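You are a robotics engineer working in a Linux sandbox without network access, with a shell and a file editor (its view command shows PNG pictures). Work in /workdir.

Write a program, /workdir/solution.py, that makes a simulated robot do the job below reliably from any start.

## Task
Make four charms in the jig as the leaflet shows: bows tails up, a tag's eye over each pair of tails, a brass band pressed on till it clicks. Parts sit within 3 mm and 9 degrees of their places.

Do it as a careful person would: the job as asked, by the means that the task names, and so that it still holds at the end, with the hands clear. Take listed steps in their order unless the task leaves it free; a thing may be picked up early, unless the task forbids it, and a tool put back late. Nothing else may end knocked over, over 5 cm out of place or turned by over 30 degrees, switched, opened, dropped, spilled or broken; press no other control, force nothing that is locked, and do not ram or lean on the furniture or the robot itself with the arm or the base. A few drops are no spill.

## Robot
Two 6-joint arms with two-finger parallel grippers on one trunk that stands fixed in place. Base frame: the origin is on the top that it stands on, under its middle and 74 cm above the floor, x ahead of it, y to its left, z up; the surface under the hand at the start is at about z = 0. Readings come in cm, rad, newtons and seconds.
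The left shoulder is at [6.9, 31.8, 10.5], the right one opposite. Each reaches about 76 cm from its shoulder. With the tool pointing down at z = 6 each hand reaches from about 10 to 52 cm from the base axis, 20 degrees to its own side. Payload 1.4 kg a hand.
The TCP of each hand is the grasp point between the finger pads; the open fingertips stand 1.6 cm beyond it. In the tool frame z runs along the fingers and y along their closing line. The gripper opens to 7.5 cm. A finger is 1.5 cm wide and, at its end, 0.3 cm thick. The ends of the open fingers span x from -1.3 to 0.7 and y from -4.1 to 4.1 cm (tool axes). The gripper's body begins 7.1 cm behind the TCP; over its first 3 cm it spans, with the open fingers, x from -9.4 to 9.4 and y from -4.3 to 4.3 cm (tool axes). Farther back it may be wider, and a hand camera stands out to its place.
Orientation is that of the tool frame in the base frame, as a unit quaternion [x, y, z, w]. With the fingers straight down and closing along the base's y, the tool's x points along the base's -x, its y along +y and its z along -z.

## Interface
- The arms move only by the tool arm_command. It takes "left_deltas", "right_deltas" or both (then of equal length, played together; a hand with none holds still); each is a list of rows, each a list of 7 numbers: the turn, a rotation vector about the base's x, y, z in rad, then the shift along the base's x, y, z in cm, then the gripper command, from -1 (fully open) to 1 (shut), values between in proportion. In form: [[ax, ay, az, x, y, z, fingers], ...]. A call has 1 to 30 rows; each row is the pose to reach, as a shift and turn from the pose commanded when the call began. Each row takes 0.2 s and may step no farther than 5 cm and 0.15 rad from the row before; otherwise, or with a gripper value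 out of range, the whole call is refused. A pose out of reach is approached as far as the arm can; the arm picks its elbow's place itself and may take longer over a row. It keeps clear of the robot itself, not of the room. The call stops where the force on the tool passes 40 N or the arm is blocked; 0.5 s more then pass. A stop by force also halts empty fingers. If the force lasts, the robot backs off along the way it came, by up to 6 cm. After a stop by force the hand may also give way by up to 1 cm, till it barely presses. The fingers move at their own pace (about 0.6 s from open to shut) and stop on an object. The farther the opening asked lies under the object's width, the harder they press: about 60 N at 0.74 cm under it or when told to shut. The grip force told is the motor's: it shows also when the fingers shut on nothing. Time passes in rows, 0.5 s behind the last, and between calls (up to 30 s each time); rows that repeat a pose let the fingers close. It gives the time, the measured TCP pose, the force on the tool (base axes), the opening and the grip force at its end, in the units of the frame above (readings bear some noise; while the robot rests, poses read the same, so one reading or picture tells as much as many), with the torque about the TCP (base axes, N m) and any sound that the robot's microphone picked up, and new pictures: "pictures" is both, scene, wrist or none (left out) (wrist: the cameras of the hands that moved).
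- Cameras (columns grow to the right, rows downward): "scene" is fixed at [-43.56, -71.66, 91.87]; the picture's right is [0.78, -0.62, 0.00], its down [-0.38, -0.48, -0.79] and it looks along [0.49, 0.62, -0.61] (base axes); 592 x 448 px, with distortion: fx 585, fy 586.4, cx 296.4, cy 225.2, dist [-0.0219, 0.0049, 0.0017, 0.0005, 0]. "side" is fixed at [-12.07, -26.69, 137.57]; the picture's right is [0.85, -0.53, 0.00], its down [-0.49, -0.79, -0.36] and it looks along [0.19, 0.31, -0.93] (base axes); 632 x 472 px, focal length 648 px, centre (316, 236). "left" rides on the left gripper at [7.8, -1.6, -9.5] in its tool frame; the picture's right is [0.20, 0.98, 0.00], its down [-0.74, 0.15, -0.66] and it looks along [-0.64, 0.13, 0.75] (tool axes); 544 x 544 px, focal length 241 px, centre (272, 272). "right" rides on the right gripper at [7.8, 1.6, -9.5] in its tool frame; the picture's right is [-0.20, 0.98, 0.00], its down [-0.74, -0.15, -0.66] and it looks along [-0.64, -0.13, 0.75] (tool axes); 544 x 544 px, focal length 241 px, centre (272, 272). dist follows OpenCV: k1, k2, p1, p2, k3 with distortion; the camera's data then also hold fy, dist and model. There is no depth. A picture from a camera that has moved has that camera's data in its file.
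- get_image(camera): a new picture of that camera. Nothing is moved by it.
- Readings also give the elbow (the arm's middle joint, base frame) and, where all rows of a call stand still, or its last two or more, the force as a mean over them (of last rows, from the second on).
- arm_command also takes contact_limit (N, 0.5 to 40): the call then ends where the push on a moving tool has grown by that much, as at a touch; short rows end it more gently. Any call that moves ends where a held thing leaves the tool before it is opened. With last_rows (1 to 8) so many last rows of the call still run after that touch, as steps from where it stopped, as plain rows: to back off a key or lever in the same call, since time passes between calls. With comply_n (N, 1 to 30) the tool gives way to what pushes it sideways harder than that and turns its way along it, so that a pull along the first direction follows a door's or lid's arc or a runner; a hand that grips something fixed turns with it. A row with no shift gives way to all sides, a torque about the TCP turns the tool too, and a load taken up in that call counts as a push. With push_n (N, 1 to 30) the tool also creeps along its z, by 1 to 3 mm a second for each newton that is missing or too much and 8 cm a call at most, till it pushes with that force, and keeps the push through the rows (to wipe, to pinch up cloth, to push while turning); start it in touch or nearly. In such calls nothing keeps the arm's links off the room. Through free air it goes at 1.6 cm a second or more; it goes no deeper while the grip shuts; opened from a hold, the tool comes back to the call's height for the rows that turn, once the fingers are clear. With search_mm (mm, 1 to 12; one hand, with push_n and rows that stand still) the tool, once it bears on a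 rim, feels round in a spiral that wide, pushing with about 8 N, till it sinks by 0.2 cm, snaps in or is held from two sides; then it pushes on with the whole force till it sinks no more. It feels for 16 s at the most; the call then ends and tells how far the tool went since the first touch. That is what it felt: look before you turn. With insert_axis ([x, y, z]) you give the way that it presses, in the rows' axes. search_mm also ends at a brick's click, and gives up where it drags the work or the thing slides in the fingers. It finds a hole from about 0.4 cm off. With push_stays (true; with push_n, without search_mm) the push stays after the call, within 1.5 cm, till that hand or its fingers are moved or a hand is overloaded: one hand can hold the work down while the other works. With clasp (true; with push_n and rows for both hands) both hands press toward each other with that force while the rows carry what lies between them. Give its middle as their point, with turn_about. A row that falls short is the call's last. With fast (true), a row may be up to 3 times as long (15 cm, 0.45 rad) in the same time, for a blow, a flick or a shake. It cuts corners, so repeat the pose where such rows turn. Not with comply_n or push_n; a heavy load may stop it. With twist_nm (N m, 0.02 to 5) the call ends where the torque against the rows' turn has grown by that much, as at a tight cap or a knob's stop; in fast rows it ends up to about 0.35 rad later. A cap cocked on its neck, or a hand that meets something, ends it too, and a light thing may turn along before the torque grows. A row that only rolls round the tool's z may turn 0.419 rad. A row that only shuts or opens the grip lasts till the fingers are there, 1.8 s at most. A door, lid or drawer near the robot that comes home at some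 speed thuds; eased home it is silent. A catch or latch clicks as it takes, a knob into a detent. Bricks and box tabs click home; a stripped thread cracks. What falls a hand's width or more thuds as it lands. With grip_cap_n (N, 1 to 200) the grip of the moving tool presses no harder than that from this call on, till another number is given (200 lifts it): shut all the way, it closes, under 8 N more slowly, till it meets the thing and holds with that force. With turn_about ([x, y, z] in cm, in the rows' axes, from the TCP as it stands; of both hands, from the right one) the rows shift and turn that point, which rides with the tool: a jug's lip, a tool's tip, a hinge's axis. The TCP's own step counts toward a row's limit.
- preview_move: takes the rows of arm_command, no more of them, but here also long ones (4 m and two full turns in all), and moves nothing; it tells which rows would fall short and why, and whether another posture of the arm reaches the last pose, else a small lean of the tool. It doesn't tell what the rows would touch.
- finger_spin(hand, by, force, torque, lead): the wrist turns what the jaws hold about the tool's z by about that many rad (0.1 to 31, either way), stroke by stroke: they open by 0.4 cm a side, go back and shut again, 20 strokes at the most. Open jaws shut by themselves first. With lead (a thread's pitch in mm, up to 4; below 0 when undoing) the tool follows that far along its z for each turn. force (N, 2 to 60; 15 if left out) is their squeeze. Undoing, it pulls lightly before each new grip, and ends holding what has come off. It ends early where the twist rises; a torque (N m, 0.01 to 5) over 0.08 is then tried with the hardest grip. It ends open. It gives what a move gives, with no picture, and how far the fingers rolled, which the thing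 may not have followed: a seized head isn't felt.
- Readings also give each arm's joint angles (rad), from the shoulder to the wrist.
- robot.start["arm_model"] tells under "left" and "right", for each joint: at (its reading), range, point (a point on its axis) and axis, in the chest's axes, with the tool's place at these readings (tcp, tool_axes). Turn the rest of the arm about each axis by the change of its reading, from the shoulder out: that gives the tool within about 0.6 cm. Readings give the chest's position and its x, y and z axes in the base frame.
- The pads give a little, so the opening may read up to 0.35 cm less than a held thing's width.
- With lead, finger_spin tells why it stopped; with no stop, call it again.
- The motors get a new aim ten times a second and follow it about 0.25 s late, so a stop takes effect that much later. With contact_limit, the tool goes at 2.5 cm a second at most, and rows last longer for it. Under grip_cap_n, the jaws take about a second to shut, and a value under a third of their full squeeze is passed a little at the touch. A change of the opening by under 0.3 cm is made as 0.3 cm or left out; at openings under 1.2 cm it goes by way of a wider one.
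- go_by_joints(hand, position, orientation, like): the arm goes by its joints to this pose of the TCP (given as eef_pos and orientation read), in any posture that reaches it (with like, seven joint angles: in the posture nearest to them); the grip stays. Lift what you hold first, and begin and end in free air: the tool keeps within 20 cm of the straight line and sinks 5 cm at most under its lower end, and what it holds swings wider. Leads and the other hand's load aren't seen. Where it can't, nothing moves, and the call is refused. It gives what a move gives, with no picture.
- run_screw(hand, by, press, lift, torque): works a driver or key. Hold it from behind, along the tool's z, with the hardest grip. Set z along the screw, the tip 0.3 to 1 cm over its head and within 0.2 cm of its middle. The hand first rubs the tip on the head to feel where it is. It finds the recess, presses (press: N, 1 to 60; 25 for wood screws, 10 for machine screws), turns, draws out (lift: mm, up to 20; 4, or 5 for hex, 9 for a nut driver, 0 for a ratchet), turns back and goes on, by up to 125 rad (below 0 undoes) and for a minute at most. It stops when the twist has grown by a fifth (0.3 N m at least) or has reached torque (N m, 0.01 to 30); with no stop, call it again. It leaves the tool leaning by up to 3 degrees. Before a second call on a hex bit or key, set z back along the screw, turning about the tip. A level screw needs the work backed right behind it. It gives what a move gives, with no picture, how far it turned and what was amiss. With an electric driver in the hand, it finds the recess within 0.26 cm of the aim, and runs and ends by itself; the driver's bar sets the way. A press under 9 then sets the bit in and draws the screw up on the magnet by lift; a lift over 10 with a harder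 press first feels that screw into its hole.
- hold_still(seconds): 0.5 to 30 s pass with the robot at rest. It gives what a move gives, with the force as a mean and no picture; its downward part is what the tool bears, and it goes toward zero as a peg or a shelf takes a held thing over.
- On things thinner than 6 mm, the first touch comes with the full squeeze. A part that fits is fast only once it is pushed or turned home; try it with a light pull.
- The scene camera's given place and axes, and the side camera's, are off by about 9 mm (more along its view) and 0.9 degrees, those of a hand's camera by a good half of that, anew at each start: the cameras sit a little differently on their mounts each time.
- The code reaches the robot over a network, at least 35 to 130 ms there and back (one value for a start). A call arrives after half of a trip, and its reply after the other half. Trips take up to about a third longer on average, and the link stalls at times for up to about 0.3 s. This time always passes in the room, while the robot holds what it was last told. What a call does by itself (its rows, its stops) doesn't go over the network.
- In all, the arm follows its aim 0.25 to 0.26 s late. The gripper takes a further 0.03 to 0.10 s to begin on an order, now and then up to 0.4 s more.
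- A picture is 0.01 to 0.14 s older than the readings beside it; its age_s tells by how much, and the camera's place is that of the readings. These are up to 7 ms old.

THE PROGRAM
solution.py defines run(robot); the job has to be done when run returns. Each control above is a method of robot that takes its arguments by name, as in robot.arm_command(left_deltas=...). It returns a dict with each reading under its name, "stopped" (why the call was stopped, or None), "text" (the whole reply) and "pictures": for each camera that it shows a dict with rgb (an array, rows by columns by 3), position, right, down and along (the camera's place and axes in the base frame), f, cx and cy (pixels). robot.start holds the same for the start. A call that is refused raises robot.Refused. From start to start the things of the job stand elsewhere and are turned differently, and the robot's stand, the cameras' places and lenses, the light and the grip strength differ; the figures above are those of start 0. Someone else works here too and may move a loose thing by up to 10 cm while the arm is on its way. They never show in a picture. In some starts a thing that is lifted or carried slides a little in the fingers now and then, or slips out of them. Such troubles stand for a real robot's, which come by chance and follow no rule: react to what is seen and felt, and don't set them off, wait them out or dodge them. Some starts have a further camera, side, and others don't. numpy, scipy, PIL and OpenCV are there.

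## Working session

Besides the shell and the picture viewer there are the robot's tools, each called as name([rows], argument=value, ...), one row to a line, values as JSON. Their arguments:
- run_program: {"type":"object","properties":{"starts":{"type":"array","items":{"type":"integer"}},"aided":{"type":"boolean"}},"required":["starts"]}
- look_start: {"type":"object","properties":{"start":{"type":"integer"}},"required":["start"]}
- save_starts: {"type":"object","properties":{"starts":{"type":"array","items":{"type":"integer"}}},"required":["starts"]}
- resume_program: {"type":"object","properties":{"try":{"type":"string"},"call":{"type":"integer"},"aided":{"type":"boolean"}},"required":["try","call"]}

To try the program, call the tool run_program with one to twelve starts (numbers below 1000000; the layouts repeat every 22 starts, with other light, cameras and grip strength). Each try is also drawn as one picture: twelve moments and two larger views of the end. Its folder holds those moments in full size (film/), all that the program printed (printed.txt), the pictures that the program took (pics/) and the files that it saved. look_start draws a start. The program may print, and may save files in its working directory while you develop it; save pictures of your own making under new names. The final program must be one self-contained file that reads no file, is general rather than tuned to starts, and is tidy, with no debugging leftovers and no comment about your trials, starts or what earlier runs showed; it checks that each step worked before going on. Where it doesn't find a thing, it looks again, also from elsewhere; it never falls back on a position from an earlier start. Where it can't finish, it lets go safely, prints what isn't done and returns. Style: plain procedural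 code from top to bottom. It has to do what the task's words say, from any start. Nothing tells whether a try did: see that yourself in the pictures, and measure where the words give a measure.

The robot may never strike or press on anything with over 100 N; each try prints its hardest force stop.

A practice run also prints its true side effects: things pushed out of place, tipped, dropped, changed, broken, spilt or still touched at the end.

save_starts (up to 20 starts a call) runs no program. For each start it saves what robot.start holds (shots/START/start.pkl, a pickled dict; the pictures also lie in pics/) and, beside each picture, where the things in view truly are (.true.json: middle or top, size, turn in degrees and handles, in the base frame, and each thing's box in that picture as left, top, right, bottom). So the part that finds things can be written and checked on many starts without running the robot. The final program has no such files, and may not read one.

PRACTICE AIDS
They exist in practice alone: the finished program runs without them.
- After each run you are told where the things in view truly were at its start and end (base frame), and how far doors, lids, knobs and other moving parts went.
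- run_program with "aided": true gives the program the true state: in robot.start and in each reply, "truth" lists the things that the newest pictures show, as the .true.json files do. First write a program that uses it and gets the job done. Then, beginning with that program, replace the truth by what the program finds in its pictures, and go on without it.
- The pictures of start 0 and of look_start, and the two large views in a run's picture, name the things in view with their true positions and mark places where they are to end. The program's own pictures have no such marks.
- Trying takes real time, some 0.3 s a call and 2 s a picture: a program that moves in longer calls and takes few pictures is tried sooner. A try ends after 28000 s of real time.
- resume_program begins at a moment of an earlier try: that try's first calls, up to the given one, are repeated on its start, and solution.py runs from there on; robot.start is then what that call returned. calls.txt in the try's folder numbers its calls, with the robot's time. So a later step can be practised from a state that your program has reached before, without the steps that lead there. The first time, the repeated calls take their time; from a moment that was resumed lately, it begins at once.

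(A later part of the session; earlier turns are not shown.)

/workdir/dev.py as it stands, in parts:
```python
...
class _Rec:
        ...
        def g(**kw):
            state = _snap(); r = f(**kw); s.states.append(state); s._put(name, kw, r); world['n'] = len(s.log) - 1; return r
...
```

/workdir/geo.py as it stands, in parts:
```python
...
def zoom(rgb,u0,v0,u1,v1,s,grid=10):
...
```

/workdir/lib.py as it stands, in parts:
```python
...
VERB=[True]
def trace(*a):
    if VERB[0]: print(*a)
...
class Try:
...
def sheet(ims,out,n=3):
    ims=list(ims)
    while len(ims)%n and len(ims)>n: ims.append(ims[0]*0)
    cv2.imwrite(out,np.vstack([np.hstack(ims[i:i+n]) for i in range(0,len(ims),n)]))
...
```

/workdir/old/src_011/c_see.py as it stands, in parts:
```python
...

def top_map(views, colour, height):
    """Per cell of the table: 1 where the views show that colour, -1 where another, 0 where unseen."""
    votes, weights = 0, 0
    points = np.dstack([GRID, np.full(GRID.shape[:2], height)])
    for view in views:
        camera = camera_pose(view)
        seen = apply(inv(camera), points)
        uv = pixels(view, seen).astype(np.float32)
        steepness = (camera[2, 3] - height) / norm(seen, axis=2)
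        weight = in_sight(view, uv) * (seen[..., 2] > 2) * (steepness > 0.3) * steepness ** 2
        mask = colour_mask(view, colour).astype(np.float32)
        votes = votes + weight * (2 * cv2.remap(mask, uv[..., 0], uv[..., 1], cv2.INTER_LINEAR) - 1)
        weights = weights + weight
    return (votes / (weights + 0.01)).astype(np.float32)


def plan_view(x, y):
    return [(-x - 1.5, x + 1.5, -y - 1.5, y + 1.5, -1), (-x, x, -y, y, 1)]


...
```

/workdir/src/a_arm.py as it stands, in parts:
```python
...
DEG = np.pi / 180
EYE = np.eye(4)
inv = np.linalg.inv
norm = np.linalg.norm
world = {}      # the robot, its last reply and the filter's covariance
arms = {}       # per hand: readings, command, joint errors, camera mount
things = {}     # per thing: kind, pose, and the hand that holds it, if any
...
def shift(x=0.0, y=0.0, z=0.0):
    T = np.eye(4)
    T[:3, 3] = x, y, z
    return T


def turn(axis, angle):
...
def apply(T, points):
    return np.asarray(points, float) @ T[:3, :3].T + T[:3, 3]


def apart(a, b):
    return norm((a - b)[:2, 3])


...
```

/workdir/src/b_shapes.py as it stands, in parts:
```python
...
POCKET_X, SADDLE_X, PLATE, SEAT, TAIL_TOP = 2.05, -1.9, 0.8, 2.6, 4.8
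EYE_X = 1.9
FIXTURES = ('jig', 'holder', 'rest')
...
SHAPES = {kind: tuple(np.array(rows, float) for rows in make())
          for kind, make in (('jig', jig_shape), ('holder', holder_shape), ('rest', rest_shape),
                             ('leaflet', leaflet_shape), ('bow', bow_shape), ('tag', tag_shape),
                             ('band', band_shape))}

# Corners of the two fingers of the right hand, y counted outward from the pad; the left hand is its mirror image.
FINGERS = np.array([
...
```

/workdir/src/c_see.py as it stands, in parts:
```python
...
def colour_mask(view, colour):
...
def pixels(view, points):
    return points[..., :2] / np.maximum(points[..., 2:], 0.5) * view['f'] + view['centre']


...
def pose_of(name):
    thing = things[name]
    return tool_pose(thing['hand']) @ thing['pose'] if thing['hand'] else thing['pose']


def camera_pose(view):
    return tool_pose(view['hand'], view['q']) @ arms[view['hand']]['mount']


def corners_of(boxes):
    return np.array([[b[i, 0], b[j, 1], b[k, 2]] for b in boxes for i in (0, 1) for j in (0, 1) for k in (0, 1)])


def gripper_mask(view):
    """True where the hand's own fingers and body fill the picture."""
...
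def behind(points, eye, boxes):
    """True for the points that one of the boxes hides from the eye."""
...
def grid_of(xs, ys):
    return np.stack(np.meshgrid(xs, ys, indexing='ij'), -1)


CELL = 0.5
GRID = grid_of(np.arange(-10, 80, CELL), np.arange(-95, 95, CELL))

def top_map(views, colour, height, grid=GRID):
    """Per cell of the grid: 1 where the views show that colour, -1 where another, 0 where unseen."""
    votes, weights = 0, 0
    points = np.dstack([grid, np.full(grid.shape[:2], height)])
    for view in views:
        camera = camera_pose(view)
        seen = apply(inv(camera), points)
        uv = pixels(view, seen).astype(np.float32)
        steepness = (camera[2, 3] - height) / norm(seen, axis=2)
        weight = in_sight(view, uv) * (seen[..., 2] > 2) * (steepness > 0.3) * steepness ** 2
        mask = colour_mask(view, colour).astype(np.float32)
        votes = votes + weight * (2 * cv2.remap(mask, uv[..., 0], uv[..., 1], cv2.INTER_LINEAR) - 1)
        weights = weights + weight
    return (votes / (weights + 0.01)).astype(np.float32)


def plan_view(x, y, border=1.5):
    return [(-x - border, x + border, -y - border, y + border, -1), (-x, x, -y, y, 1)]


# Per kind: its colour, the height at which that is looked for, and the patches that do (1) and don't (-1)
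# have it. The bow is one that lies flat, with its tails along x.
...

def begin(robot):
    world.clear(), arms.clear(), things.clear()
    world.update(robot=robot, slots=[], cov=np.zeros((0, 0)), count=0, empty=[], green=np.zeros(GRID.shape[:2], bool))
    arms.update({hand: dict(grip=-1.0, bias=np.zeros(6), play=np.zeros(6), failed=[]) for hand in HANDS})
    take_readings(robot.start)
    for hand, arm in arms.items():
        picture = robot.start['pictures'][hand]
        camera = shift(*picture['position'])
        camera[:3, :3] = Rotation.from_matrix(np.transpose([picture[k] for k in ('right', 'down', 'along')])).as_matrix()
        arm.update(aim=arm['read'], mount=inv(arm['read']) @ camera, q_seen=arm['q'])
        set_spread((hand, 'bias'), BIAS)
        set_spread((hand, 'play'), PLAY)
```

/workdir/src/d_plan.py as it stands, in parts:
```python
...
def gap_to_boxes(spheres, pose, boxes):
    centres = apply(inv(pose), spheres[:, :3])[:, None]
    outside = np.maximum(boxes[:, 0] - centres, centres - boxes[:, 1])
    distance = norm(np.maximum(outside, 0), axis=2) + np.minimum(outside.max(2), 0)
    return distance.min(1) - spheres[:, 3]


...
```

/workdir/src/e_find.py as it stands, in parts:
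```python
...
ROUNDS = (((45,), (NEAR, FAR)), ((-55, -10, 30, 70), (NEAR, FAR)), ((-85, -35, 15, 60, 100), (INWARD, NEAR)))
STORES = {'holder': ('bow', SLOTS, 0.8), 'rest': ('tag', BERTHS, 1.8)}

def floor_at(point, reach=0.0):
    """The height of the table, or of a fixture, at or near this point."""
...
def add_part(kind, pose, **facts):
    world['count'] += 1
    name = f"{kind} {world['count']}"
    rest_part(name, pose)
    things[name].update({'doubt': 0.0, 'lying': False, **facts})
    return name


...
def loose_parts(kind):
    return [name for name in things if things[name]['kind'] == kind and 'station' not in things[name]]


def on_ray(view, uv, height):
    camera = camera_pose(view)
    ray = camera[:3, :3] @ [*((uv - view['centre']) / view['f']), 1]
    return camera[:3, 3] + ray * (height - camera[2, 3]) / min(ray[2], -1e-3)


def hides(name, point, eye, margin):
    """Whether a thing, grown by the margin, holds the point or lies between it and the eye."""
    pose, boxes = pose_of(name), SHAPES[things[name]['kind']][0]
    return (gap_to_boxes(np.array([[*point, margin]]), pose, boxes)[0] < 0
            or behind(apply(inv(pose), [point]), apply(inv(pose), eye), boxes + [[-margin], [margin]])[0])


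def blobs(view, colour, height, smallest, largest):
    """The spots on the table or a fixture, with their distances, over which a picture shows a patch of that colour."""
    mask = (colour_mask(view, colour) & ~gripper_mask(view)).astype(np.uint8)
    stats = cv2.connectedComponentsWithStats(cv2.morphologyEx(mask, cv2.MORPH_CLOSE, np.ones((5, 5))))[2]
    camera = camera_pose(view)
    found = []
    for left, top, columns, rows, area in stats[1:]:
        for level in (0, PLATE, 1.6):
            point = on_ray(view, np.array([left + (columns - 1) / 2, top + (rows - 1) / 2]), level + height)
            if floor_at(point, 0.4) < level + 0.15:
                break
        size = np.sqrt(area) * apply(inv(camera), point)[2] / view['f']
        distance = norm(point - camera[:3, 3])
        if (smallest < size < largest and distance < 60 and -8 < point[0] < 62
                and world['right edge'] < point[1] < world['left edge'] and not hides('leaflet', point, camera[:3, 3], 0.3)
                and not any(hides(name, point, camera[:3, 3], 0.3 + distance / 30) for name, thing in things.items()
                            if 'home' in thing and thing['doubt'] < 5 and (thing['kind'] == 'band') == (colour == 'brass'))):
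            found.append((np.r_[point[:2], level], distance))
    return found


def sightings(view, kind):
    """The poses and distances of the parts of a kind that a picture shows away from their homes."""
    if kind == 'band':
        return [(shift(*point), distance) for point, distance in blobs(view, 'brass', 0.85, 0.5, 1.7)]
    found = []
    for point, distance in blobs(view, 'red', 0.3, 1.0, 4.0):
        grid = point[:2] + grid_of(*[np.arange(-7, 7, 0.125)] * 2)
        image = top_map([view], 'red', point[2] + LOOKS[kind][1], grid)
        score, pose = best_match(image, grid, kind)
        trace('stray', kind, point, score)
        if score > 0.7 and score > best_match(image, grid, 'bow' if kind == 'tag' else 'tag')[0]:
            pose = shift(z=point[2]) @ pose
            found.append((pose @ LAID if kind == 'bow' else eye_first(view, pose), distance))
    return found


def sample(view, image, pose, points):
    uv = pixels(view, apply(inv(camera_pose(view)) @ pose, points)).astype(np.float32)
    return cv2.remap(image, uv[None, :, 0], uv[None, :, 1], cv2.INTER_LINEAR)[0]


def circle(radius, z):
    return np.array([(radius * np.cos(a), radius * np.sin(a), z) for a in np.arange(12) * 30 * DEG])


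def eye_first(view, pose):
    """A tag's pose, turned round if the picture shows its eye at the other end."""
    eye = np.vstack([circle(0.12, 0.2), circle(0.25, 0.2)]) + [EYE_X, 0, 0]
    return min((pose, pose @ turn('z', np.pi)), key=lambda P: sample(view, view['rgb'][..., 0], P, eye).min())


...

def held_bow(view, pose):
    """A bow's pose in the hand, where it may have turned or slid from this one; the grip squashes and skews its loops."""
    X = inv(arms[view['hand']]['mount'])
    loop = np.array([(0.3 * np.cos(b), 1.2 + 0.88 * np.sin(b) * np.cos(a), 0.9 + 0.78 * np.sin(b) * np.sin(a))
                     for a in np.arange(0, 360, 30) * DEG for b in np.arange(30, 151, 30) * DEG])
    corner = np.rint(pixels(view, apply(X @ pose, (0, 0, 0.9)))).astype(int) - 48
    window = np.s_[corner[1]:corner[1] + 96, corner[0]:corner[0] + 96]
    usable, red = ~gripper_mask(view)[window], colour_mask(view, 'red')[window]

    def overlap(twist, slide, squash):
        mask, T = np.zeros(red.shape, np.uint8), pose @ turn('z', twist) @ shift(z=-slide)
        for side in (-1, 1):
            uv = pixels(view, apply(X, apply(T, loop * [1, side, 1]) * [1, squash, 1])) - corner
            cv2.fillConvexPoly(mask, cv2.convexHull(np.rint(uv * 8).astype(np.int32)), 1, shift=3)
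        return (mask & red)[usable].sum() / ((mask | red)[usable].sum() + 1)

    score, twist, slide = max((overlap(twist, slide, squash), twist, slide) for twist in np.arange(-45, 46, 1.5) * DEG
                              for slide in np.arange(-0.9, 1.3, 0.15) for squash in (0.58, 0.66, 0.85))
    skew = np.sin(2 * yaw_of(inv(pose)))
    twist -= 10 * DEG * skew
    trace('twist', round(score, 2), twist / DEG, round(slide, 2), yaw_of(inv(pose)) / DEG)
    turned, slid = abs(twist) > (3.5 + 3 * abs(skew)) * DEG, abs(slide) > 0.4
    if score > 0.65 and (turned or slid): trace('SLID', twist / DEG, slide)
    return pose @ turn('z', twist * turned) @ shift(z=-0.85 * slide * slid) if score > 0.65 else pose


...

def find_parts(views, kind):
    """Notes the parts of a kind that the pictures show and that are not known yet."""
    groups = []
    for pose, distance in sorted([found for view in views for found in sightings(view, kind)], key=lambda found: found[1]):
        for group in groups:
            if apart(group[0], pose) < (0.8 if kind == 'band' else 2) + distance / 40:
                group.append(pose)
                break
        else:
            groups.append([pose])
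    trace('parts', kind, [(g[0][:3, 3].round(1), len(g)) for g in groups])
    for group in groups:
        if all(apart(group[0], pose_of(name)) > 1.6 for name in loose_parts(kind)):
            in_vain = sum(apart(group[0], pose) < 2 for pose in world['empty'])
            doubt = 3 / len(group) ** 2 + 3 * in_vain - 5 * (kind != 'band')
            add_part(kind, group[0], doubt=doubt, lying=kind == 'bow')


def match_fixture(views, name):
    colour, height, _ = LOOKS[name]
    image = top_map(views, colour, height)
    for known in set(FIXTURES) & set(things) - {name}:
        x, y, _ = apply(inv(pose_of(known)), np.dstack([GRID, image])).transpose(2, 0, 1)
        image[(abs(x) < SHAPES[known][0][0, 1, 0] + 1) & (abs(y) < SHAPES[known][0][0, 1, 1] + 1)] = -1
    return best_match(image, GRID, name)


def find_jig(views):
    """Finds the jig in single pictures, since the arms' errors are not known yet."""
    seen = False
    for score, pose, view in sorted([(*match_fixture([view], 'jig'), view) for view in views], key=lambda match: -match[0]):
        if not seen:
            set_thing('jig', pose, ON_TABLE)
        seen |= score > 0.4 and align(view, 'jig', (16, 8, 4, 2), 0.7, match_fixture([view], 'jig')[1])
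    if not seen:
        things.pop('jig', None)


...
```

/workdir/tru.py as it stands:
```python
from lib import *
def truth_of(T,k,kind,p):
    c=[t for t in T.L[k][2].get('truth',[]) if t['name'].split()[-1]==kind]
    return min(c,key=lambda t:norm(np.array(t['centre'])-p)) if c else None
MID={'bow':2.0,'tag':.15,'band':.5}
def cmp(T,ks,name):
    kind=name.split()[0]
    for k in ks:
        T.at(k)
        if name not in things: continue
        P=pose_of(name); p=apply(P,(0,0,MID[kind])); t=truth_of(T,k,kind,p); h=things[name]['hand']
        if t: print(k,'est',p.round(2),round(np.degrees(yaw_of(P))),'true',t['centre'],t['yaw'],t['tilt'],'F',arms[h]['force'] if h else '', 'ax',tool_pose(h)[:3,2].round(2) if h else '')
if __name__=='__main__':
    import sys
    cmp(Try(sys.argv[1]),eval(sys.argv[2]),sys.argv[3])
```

View /workdir/v/a.png

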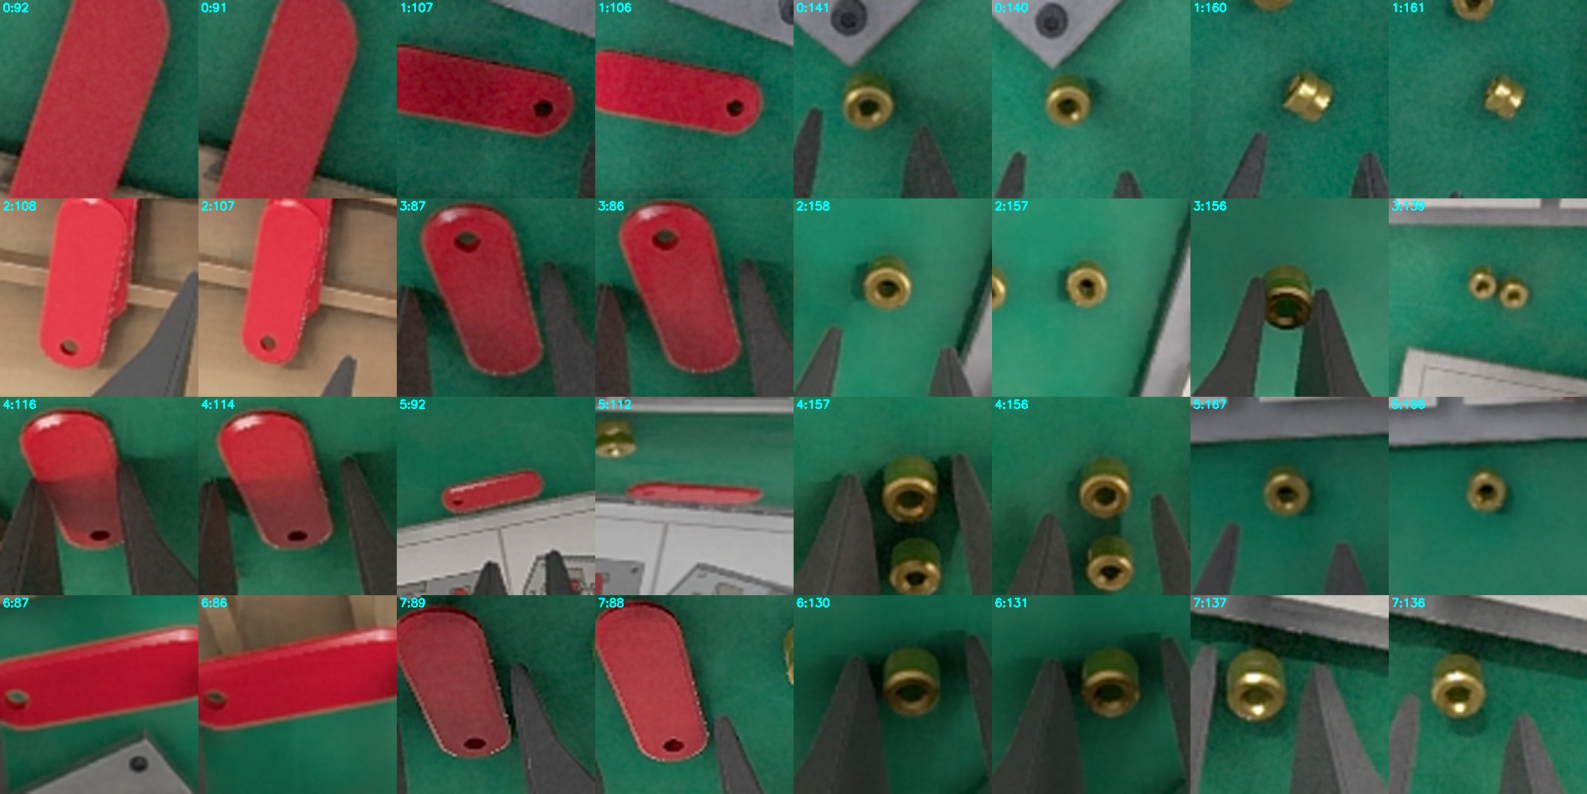

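```bash
cd /workdir && python3 - <<'E'
p='src/b_shapes.py'; s=open(p).read()
s=s.replace('''# Corners of the two fingers''','''
def circle(radius, z, x=0.0):
    return np.array([(x + radius * np.cos(a), radius * np.sin(a), z) for a in np.arange(12) * 30 * DEG])


# Per part: points round each of its convex pieces that show its colour.
LOOP = np.array([(0.3 * np.cos(b), 1.2 + 0.88 * np.sin(b) * np.cos(a), 0.9 + 0.78 * np.sin(b) * np.sin(a))
                 for a in np.arange(0, 360, 30) * DEG for b in np.arange(30, 151, 30) * DEG])
HULLS = {'bow': (LOOP, LOOP * [1, -1, 1], np.vstack([circle(0.18, 1.8), circle(0.18, 3.8)])),
         'tag': (np.vstack([circle(0.9, z, x) for x in (-1.7, 1.7) for z in (0, 0.3)]),),
         'band': (np.vstack([circle(0.6, 0), circle(0.6, 1)]),)}

# Corners of the two fingers''')
open(p,'w').write(s)

p='src/c_see.py'; s=open(p).read()
a=s.index('# Per kind: its colour, the height'); b=s.index('def begin(')
s=s[:a]+'''# Per thing: its colour, the height at which that is looked for, and the patches that do (1) and don't (-1) have it.
LOOKS = {'jig': ('grey', 1.0, plan_view(4.25, 15)),
         'holder': ('wood', 1.2, plan_view(5.4, 7.4)),
         'rest': ('wood', 0.7, plan_view(6.6, 8.8)),
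         'leaflet': ('grey', 0.0, [(-2.5, 5, -26, 26, -1), (0, 12, -21, 21, 1)])}


def best_match(views, name):
    """The score (up to 1) and the pose of the place on the table that looks most like that thing."""
    colour, height, patches = LOOKS[name]
    image = top_map(views, colour, height)
    for known in set(FIXTURES) & set(things) - {name}:
        x, y, _ = apply(inv(pose_of(known)), np.dstack([GRID, image])).transpose(2, 0, 1)
        image[(abs(x) < SHAPES[known][0][0, 1, 0] + 1) & (abs(y) < SHAPES[known][0][0, 1, 1] + 1)] = -1
    half = int(np.hypot(*np.abs(patches[0])[[1, 3]]) / CELL) + 1
    offsets = grid_of(*[np.arange(-half, half + 1) * CELL] * 2)
    best = (-1, EYE)
    for yaw in np.arange(-90, 90, 4) * DEG:
        x, y = (offsets @ turn('z', yaw)[:2, :2]).transpose(2, 0, 1)
        kernel = np.zeros(x.shape, np.float32)
        for x0, x1, y0, y1, sign in patches:
            kernel[(x >= x0) & (x <= x1) & (y >= y0) & (y <= y1)] = sign
        kernel /= 2 * np.where(kernel > 0, (kernel > 0).sum(), (kernel < 0).sum())
        score = cv2.filter2D(image, -1, kernel, borderType=cv2.BORDER_CONSTANT)
        at = np.unravel_index(score.argmax(), score.shape)
        if score[at] > best[0]:
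            best = (score[at], shift(*GRID[at]) @ turn('z', yaw))
    return best


'''+s[b:]
s=s.replace('''def plan_view(x, y, border=1.5):
    return [(-x - border, x + border, -y - border, y + border, -1), (-x, x, -y, y, 1)]''','''def plan_view(x, y):
    return [(-x - 1.5, x + 1.5, -y - 1.5, y + 1.5, -1), (-x, x, -y, y, 1)]''')
s=s.replace("def top_map(views, colour, height, grid=GRID):","def top_map(views, colour, height):").replace("np.dstack([grid, np.full(grid.shape[:2], height)])","np.dstack([GRID, np.full(GRID.shape[:2], height)])")
open(p,'w').write(s)

p='src/e_find.py'; s=open(p).read()
a=s.index('def match_fixture'); b=s.index('def find_jig')
s=s[:a]+s[b:]
s=s.replace('match_fixture(','best_match(')
a=s.index('def on_ray'); b=s.index('def sample(')
s=s[:a]+'''def on_ray(view, uv, height):
    camera = camera_pose(view)
    ray = camera[:3, :3] @ [*((uv - view['centre']) / view['f']), 1]
    return camera[:3, 3] + ray * (height - camera[2, 3]) / min(ray[2], -1e-3)


def silhouette(view, kind, X, shape, corner=(0, 0)):
    """The pixels of a window of the picture that a part covers, at pose X before the camera."""
    mask = np.zeros(shape, np.uint8)
    for hull in HULLS[kind]:
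        uv = pixels(view, apply(X, hull)) - corner
        cv2.fillConvexPoly(mask, cv2.convexHull(np.rint(uv * 8).astype(np.int32)), 1, shift=3)
    return mask


def overlap(a, b):
    return np.count_nonzero(a & b) / (np.count_nonzero(a | b) + 1)


def on_leaflet(point, eye):
    """Whether the leaflet holds the point or lies between it and the eye."""
    pose, boxes = pose_of('leaflet'), SHAPES['leaflet'][0]
    return (gap_to_boxes(np.array([[*point, 0.3]]), pose, boxes)[0] < 0
            or behind(apply(inv(pose), [point]), apply(inv(pose), eye), boxes + [[-0.3], [0.3]])[0])


def blobs(view, kind):
    """The patches of a kind's colour and size in a picture, but for those of parts at their homes.

    Each has the spot on the table or a fixture over which it lies, its distance and its pixels.
    """
    colour, join, smallest, largest = ('brass', 5, 0.5, 1.7) if kind == 'band' else ('red', 13, 1.2, 4.0)
    camera = camera_pose(view)
    mask = (colour_mask(view, colour) & ~gripper_mask(view)).astype(np.uint8)
    for name, thing in things.items():
        if 'home' in thing and thing['doubt'] < 5 and (thing['kind'] == 'band') == (kind == 'band'):
            known = silhouette(view, thing['kind'], inv(camera) @ pose_of(name), mask.shape)
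            mask[cv2.dilate(known, np.ones((17, 17))) > 0] = 0
    _, labels, stats, _ = cv2.connectedComponentsWithStats(cv2.morphologyEx(mask, cv2.MORPH_CLOSE, np.ones((join, join))))
    found = []
    for label, (left, top, columns, rows, area) in list(enumerate(stats))[1:]:
        for level in (0, PLATE, 1.6):
            point = on_ray(view, np.array([left + (columns - 1) / 2, top + (rows - 1) / 2]), level + 0.85)
            if floor_at(point, 0.4) < level + 0.15:
                break
        size = np.sqrt(area) * apply(inv(camera), point)[2] / view['f']
        distance = norm(point - camera[:3, 3])
        if (smallest < size < largest and distance < 60 and -8 < point[0] < 62
                and world['right edge'] < point[1] < world['left edge'] and not on_leaflet(point, camera[:3, 3])):
            found.append(dict(pose=shift(*point[:2], level), distance=distance, view=view, mask=mask * (labels == label)))
    return found


def middle_of(mask):
    moments = cv2.moments(mask)
    return np.array([moments['m10'], moments['m01']]) / max(moments['m00'], 1)


def lowered(kind, pose):
    """That pose of a part, moved up or down until the part rests on the table or a fixture."""
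    corners = apply(pose, corners_of(SHAPES[kind][0]))
    between = [(a + b) / 2 for a in corners for b in corners]
    return shift(z=max(floor_at(point) - point[2] for point in between)) @ pose


def fit_stray(kind, group):
    """How well a bow or tag, in one of the ways it can rest, matches these patches of red, and its pose."""
    sights, A, b = [], 0.02 * np.eye(3), 0.02 * group[0]['pose'][:3, 3]
    for blob in group[:5]:
        view, uv = blob['view'], middle_of(blob['mask'])
        corner, eye = np.rint(uv).astype(int) - 56, camera_pose(view)[:3, 3]
        ray = on_ray(view, uv, 0) - eye
        across = (np.eye(3) - np.outer(ray, ray) / (ray @ ray)) * (20 / blob['distance']) ** 2
        A, b = A + across, b + across @ eye
        sights.append((view, inv(camera_pose(view)), corner, np.pad(blob['mask'], 56)[corner[1] + 56:, corner[0] + 56:][:112, :112]))
    centre, middle = np.linalg.solve(A, b), np.vstack(HULLS[kind]).mean(0)

    def placed(yaw, roll, pitch):
        return shift(*centre) @ turn('z', yaw * DEG) @ turn('y', pitch * DEG) @ turn('x', roll * DEG) @ shift(*-middle)

    def score(angles):
        shares = []
        for view, X, corner, seen in sights:
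            mask = silhouette(view, kind, X @ placed(*angles), seen.shape, corner)
            shares.append(overlap(np.roll(mask, np.rint(56 - middle_of(mask)).astype(int), (1, 0)), seen))
        return np.mean(shares) - 0.03 * (kind == 'tag' and any(angles[1:]))

    yaw, *rest = max(((yaw, *rest) for rest in RESTS[kind] for yaw in range(0, 360, 15)), key=score)
    angles = max(((yaw + change, *rest) for change in range(-9, 10, 3)), key=score)
    pose = lowered(kind, placed(*angles))
    view, X, corner, seen = sights[0]
    height = apply(pose, middle)[2]
    drawn = middle_of(silhouette(view, kind, X @ pose, seen.shape, corner))
    trace('stray', kind, len(group), centre, angles, round(score(angles), 2), height)
    return score(angles), shift(*(on_ray(view, corner + middle_of(seen), height) - on_ray(view, corner + drawn, height))) @ pose


'''+s[b:]
a=s.index('def circle('); b=s.index('def eye_first')
s=s[:a]+s[b:]
s=s.replace("np.vstack([circle(0.12, 0.2), circle(0.25, 0.2)]) + [EYE_X, 0, 0]","np.vstack([circle(0.12, 0.2, EYE_X), circle(0.25, 0.2, EYE_X)])")
a=s.index('def held_bow'); b=s.index("    skew = np.sin")
s=s[:a]+'''def held_bow(view, pose):
    """A bow's pose in the hand, where it may have turned or slid from this one; the grip squashes and skews its loops."""
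    X = inv(arms[view['hand']]['mount'])
    corner = np.rint(pixels(view, apply(X @ pose, (0, 0, 0.9)))).astype(int) - 48
    window = np.s_[corner[1]:corner[1] + 96, corner[0]:corner[0] + 96]
    usable, red = ~gripper_mask(view)[window], colour_mask(view, 'red')[window]

    def match(twist, slide, squash):
        T = X @ np.diag([1, squash, 1, 1]) @ pose @ turn('z', twist) @ shift(z=-slide)
        return overlap(silhouette(view, 'bow', T, red.shape, corner)[usable], red[usable])

    score, twist, slide = max((match(twist, slide, squash), twist, slide) for twist in np.arange(-45, 46, 1.5) * DEG
                              for slide in np.arange(-0.9, 1.3, 0.15) for squash in (0.58, 0.66, 0.85))
'''+s[b:]
a=s.index('def find_parts'); b=s.index('def find_jig')
s=s[:a]+'''def find_parts(views, kind):
    """Notes the parts of a kind that the pictures show and that are not known yet."""
    groups = []
    for blob in sorted([blob for view in views for blob in blobs(view, kind)], key=lambda blob: blob['distance']):
        for group in groups:
            if apart(group[0]['pose'], blob['pose']) < (0.8 if kind == 'band' else 2) + blob['distance'] / 40:
                group.append(blob)
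                break
        else:
            groups.append([blob])
    trace('parts', kind, [(g[0]['pose'][:3, 3].round(1), len(g)) for g in groups])
    for group in groups:
        pose, doubt = group[0]['pose'], 3 / len(group) ** 2
        if kind != 'band':
            score, pose = fit_stray(kind, group)
            if score < max(0.5, fit_stray('bow' if kind == 'tag' else 'tag', group)[0]):
                continue
            doubt -= 5
        if all(apart(pose, pose_of(name)) > 1.6 for name in loose_parts(kind)):
            add_part(kind, pose, doubt=doubt + 3 * sum(apart(pose, empty) < 2 for empty in world['empty']))


'''+s[b:]
s=s.replace('''STORES = {''','''RESTS = {'bow': ((0, 0), (0, 90), (90, 0), (129, 0)),                       # roll and pitch in degrees
         'tag': [(roll, pitch) for roll in (-25, 0, 25) for pitch in (0, 14, 28, 42)]}
STORES = {''')
open(p,'w').write(s)
E
cat > g24.py <<'E'
# stray finder offline
import sys,time
from tru import *
for d in sys.argv[2:]:
    T=Try(d); tr=[l.split() for l in open(f'runs/{d}/trace.txt')]
    for w in tr:
        if len(w)>2 and w[1]=='DROP' and w[2]==sys.argv[1]:
            k0=int(w[0]); k1=next(int(x[0]) for x in tr if x[0].isdigit() and int(x[0])>k0 and x[1]=='parts')
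            VERB[0]=False
            views=[]
            for k in range(k0+1,k1+1):
                r=T.L[k][2]
                if len(r['pictures'])==1: views.append(T.at(k))
            T.at(k1)
            for n in [n for n in loose_parts(w[2]) if 'home' not in things[n]]: del things[n]
            known=set(things); VERB[0]=True; t0=time.time()
            print('==',d,k0,k1); find_parts(views,w[2]); VERB[0]=False
            for n in set(things)-known:
                P=pose_of(n); p=apply(P,(0,0,MID[w[2]])); t=min((t for k in range(k0+1,k1+1) for t in T.L[k][2].get('truth',[]) if t['name'].split()[-1]==w[2]),key=lambda t:norm(np.array(t['centre'])-p))
                print('  FOUND',n,p.round(1),'tilt',round(np.degrees(np.arccos(P[2,2]))),'doubt',round(things[n]['doubt'],1),'true',t['centre'],t['yaw'],t['tilt'],round(time.time()-t0,1))
E
python3 g24.py bow $(cd runs; ls -d 020_start*) 2>&1 | cut -c1-170; python3 g24.py tag $(cd runs; ls -d 020_start*) 2>&1 | cut -c1-170
```

```text
== 020_start0 22 40
parts bow [(array([22.1, 37.8,  1.6]), 6)]
stray bow 6 [22.851 38.5    1.805] (231, 0, 90) 0.63 2.0
stray tag 6 [22.851 38.5    1.805] (327, 0, 42) 0.47 3.317385179082869
== 020_start1 39 57
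parts bow [(array([25.9, 33.9,  0. ]), 6)]
stray bow 6 [26.013 34.253  0.288] (186, 129, 0) 0.66 2.154539272796771
stray tag 6 [26.013 34.253  0.288] (288, -25, 42) 0.42 1.9581944060870644
  FOUND bow 19 [25.3 34.1  1.7] tilt 129 doubt -4.9 true [25.9, 34.4, 1.3] 95.0 129 0.3
== 020_start2 38 57
parts bow [(array([31.9, 48. ,  1.6]), 7)]
stray bow 7 [31.67  47.996  2.577] (12, 0, 0) 0.71 2.8166666666666678
stray tag 7 [31.67  47.996  2.577] (84, 25, 14) 0.55 2.6405722898776034
  FOUND bow 18 [31.5 47.9  3.6] tilt 0 doubt -4.9 true [30.6, 48.4, 3.6] -79.0 0 0.3
== 020_start3 21 35
parts bow [(array([23.5, -2.3,  0.8]), 6)]
stray bow 6 [23.428 -2.315  1.587] (42, 0, 0) 0.36 2.2366666666666677
stray tag 6 [23.428 -2.315  1.587] (93, 0, 42) 0.32 2.517385179082869
== 020_start4 22 36
parts bow [(array([28.4,  3.5,  0. ]), 7)]
stray bow 7 [27.943  3.166  1.77 ] (183, 129, 0) 0.66 2.154539272796771
stray tag 7 [27.943  3.166  1.77 ] (297, 0, 28) 0.42 1.259173889614977
  FOUND bow 17 [27.7  3.6  1.7] tilt 129 doubt -4.9 true [28.2, 4.3, 1.3] 92.0 129 0.3
== 020_start5 24 43
parts bow [(array([32.8, 22.5,  0. ]), 8)]
stray bow 8 [32.738 22.428  1.363] (18, 129, 0) 0.73 2.154539272796771
stray tag 8 [32.738 22.428  1.363] (324, -25, 28) 0.44 1.5452849140508742
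  FOUND bow 18 [32.4 21.9  1.7] tilt 129 doubt -5.0 true [32.6, 22.1, 1.3] 108.0 129 0.3
== 020_start6 21 34
parts bow [(array([21.9,  5.2,  1.6]), 5), (array([20. , 14.5,  1.6]), 1), (array([26.5, 15.5,  1.6]), 1), (array([28. ,  8.6,  1.6]), 1)]
stray bow 5 [22.023  5.328  1.942] (12, 0, 0) 0.65 2.8166666666666678
stray tag 5 [22.023  5.328  1.942] (288, -25, 14) 0.43 2.0599597404384005
stray bow 1 [20.213 14.337  1.734] (12, 90, 0) 0.55 3.8999999999999995
stray tag 1 [20.213 14.337  1.734] (99, 0, 0) 0.14 1.75
stray bow 1 [26.618 15.571  1.596] (195, 90, 0) 0.39 3.9
stray tag 1 [26.618 15.571  1.596] (303, -25, 42) 0.16 3.306941146595183
stray bow 1 [28.12   8.524  1.718] (195, 90, 0) 0.39 3.9
stray tag 1 [28.12   8.524  1.718] (300, -25, 42) 0.15 3.306941146595183
  FOUND bow 17 [21.5  5.2  3.6] tilt 0 doubt -4.9 true [21.7, 6.0, 3.6] -79.0 0 0.5
  FOUND bow 18 [20.1 15.   3.9] tilt 90 doubt -2.0 true [19.3, 14.3, 2.8] -77.0 0 0.5
== 020_start7 20 37
parts bow [(array([27.5, 12.7,  0. ]), 5)]
stray bow 5 [27.479 12.741  0.728] (162, 0, 0) 0.77 1.2166666666666677
stray tag 5 [27.479 12.741  0.728] (273, -25, 28) 0.53 1.5452849140508742
  FOUND bow 18 [27.2 12.8  2. ] tilt 0 doubt -4.9 true [27.0, 13.5, 2.0] -106.0 0 0.3
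== 020_start0 71 89
parts tag [(array([18.5, -2.1,  0. ]), 3), (array([22.1, 37.8,  1.6]), 5)]
stray tag 3 [18.694 -1.964  1.04 ] (39, 0, 42) 0.68 1.717385179082869
stray bow 3 [18.694 -1.964  1.04 ] (300, 129, 0) 0.44 3.55160842175538
stray tag 5 [23.119 38.576  1.377] (111, 25, 42) 0.44 3.5581944060870643
stray bow 5 [23.119 38.576  1.377] (231, 0, 90) 0.53 2.0
  FOUND tag 17 [18.5 -1.9  1.7] tilt 42 doubt -4.7 true [18.8, -1.8, 1.3] -134.0 27 0.5
== 020_start1 86 104
parts tag [(array([24.9, -2.8,  0. ]), 7), (array([25.5, 34.1,  0. ]), 6)]
stray tag 7 [25.398 -2.64  -0.039] (15, 0, 14) 0.76 0.7261569083806019
stray bow 7 [25.398 -2.64  -0.039] (96, 0, 90) 0.47 1.0199999999999998
stray tag 6 [26.197 34.404 -0.361] (291, -25, 42) 0.39 1.9581944060870644
stray bow 6 [26.197 34.404 -0.361] (186, 129, 0) 0.51 2.154539272796771
  FOUND tag 20 [25.2 -2.8  0.7] tilt 14 doubt -4.9 true [26.1, -2.6, 0.2] 8.0 180 0.6
== 020_start2 87 106
parts tag [(array([33.7,  4.7,  0.8]), 3), (array([31.8, 48. ,  1.6]), 6)]
stray tag 3 [33.909  4.558  1.717] (309, -25, 42) 0.34 2.7581944060870645
stray bow 3 [33.909  4.558  1.717] (-3, 90, 0) 0.29 3.0999999999999996
stray tag 6 [31.407 47.775  2.735] (87, 25, 14) 0.55 2.6405722898776034
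stray bow 6 [31.407 47.775  2.735] (12, 0, 0) 0.74 2.8166666666666678
== 020_start3 68 81
parts tag [(array([24.6, -3.1,  0.8]), 6), (array([ 32.6, -17.3,   0. ]), 7)]
stray tag 6 [24.048 -2.464  1.254] (84, 0, 42) 0.3 2.517385179082869
stray bow 6 [24.048 -2.464  1.254] (36, 129, 0) 0.28 2.9545392727967714
stray tag 7 [ 32.938 -17.451   0.214] (3, 25, 14) 0.76 1.0405722898776029
stray bow 7 [ 32.938 -17.451   0.214] (279, 0, 90) 0.42 0.4000000000000001
  FOUND tag 18 [ 32.7 -17.2   1. ] tilt 28 doubt -4.9 true [33.7, -17.3, 0.2] -174.0 0 0.6
== 020_start4 96 109
parts tag [(array([ 27.7, -36.8,   0. ]), 6), (array([28.3,  2.9,  0. ]), 6)]
stray tag 6 [ 28.005 -37.151  -0.015] (165, 0, 0) 0.89 0.14999999999999994
stray bow 6 [ 28.005 -37.151  -0.015] (258, 0, 90) 0.45 1.0199999999999998
stray tag 6 [27.924  3.485  1.858] (291, 0, 28) 0.4 1.259173889614977
stray bow 6 [27.924  3.485  1.858] (180, 129, 0) 0.68 2.154539272796771
  FOUND tag 18 [ 28.1 -37.1   0.2] tilt 0 doubt -4.9 true [28.8, -37.1, 0.2] -15.0 180 0.6
== 020_start5 91 109
parts tag [(array([32.7, 22.7,  0. ]), 8), (array([39.1,  1.6,  0. ]), 9)]
stray tag 8 [32.246 22.728  2.053] (81, -25, 42) 0.39 1.9581944060870644
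stray bow 8 [32.246 22.728  2.053] (18, 129, 0) 0.68 2.154539272796771
stray tag 9 [40.08   1.246  0.166] (261, -25, 0) 0.77 0.47404077744805695
stray bow 9 [40.08   1.246  0.166] (180, 0, 90) 0.46 0.4000000000000001
  FOUND tag 19 [39.7  1.5  0.5] tilt 25 doubt -5.0 true [40.5, 1.4, 0.2] -97.0 0 0.6
== 020_start6 66 79
parts tag [(array([ 27.6, -20.5,   1.6]), 6), (array([19.8, 14.5,  1.6]), 1), (array([21.7,  5.5,  1.6]), 4), (array([27.8,  8.8,  1.6]), 1)]
stray tag 6 [ 28.234 -20.734   1.13 ] (-6, -25, 28) 0.83 1.5452849140508742
stray bow 6 [ 28.234 -20.734   1.13 ] (69, 0, 90) 0.43 2.1
stray tag 1 [19.998 14.3    1.697] (276, 25, 28) 0.19 3.1452849140508743
stray bow 1 [19.998 14.3    1.697] (12, 90, 0) 0.67 3.9
stray tag 4 [21.884  5.571  2.222] (291, -25, 14) 0.4 2.6405722898776034
stray bow 4 [21.884  5.571  2.222] (12, 0, 0) 0.65 2.8166666666666678
stray tag 1 [27.968  8.487  1.835] (294, -25, 14) 0.23 2.3125205353070504
stray bow 1 [27.968  8.487  1.835] (195, 90, 0) 0.56 3.9000000000000004
  FOUND tag 17 [ 28.3 -20.6   1.5] tilt 37 doubt -4.9 true [29.0, -20.2, 1.3] -7.0 27 0.7
== 020_start7 68 84
parts tag [(array([ 30.9, -21.2,   0. ]), 7), (array([27.3, 12.9,  0. ]), 4)]
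stray tag 7 [ 31.205 -21.32    0.009] (345, -25, 0) 0.86 0.47404077744805706
stray bow 7 [ 31.205 -21.32    0.009] (69, 0, 90) 0.45 0.4000000000000001
stray tag 4 [27.376 12.777  0.93 ] (273, -25, 28) 0.54 1.5452849140508742
stray bow 4 [27.376 12.777  0.93 ] (162, 0, 0) 0.79 1.2166666666666677
  FOUND tag 19 [ 31.2 -21.2   0.5] tilt 25 doubt -4.9 true [32.4, -20.6, 0.2] -14.0 0 0.5
```

```bash
cd /workdir && python3 - <<'E'
p='src/b_shapes.py'; s=open(p).read()
s=s.replace("circle(0.9, z, x) for x in (-1.7, 1.7) for z in (0, 0.3)","circle(0.85, z, x) for x in (-1.7, 0, 1.7) for z in (0, 0.3)")
open(p,'w').write(s)
p='src/e_find.py'; s=open(p).read()
a=s.index('def lowered'); b=s.index('def fit_stray')
s=s[:a]+s[b:]
s=s.replace("""    centre, middle = np.linalg.solve(A, b), np.vstack(HULLS[kind]).mean(0)
""","""    centre, points = np.linalg.solve(A, b), np.vstack(HULLS[kind])
    middle = points.mean(0)
    rests = RESTS[kind] if kind == 'bow' or floor_at(centre, 2.0) else [(0, 0)]
""")
s=s.replace("for rest in RESTS[kind] for yaw","for rest in rests for yaw")
s=s.replace("""    pose = lowered(kind, placed(*angles))
""","""    pose = shift(z=max(floor_at(point) - point[2] for point in apply(placed(*angles), points))) @ placed(*angles)
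""")
s=s.replace("if 'home' in thing and thing['doubt'] < 5 and (thing","if 'home' in thing and (thing")
open(p,'w').write(s)
E
cat > g25.py <<'E'
import sys
from tru import *
VERB[0]=False
d,kind,k0,k1=sys.argv[1],sys.argv[2],int(sys.argv[3]),int(sys.argv[4])
T=Try(d); views=[T.at(k) for k in range(k0+1,k1+1) if len(T.L[k][2]['pictures'])==1]; T.at(k1)
ims=[]
for b in sorted([b for v in views for b in blobs(v,kind)],key=lambda b:b['distance'])[:6]:
    u=np.clip(np.rint(middle_of(b['mask'])).astype(int),40,504); w=(u[0]-40,u[1]-40,u[0]+40,u[1]+40)
    ims.append(np.vstack([zoom(b['view']['rgb'].astype(np.uint8),*w,3,0),zoom(np.dstack([b['mask']*255]*3).astype(np.uint8),*w,3,0)]))
sheet(ims,'v/a.png',6)
E
python3 g25.py 020_start3 bow 21 35
```

```text
(no output)
```

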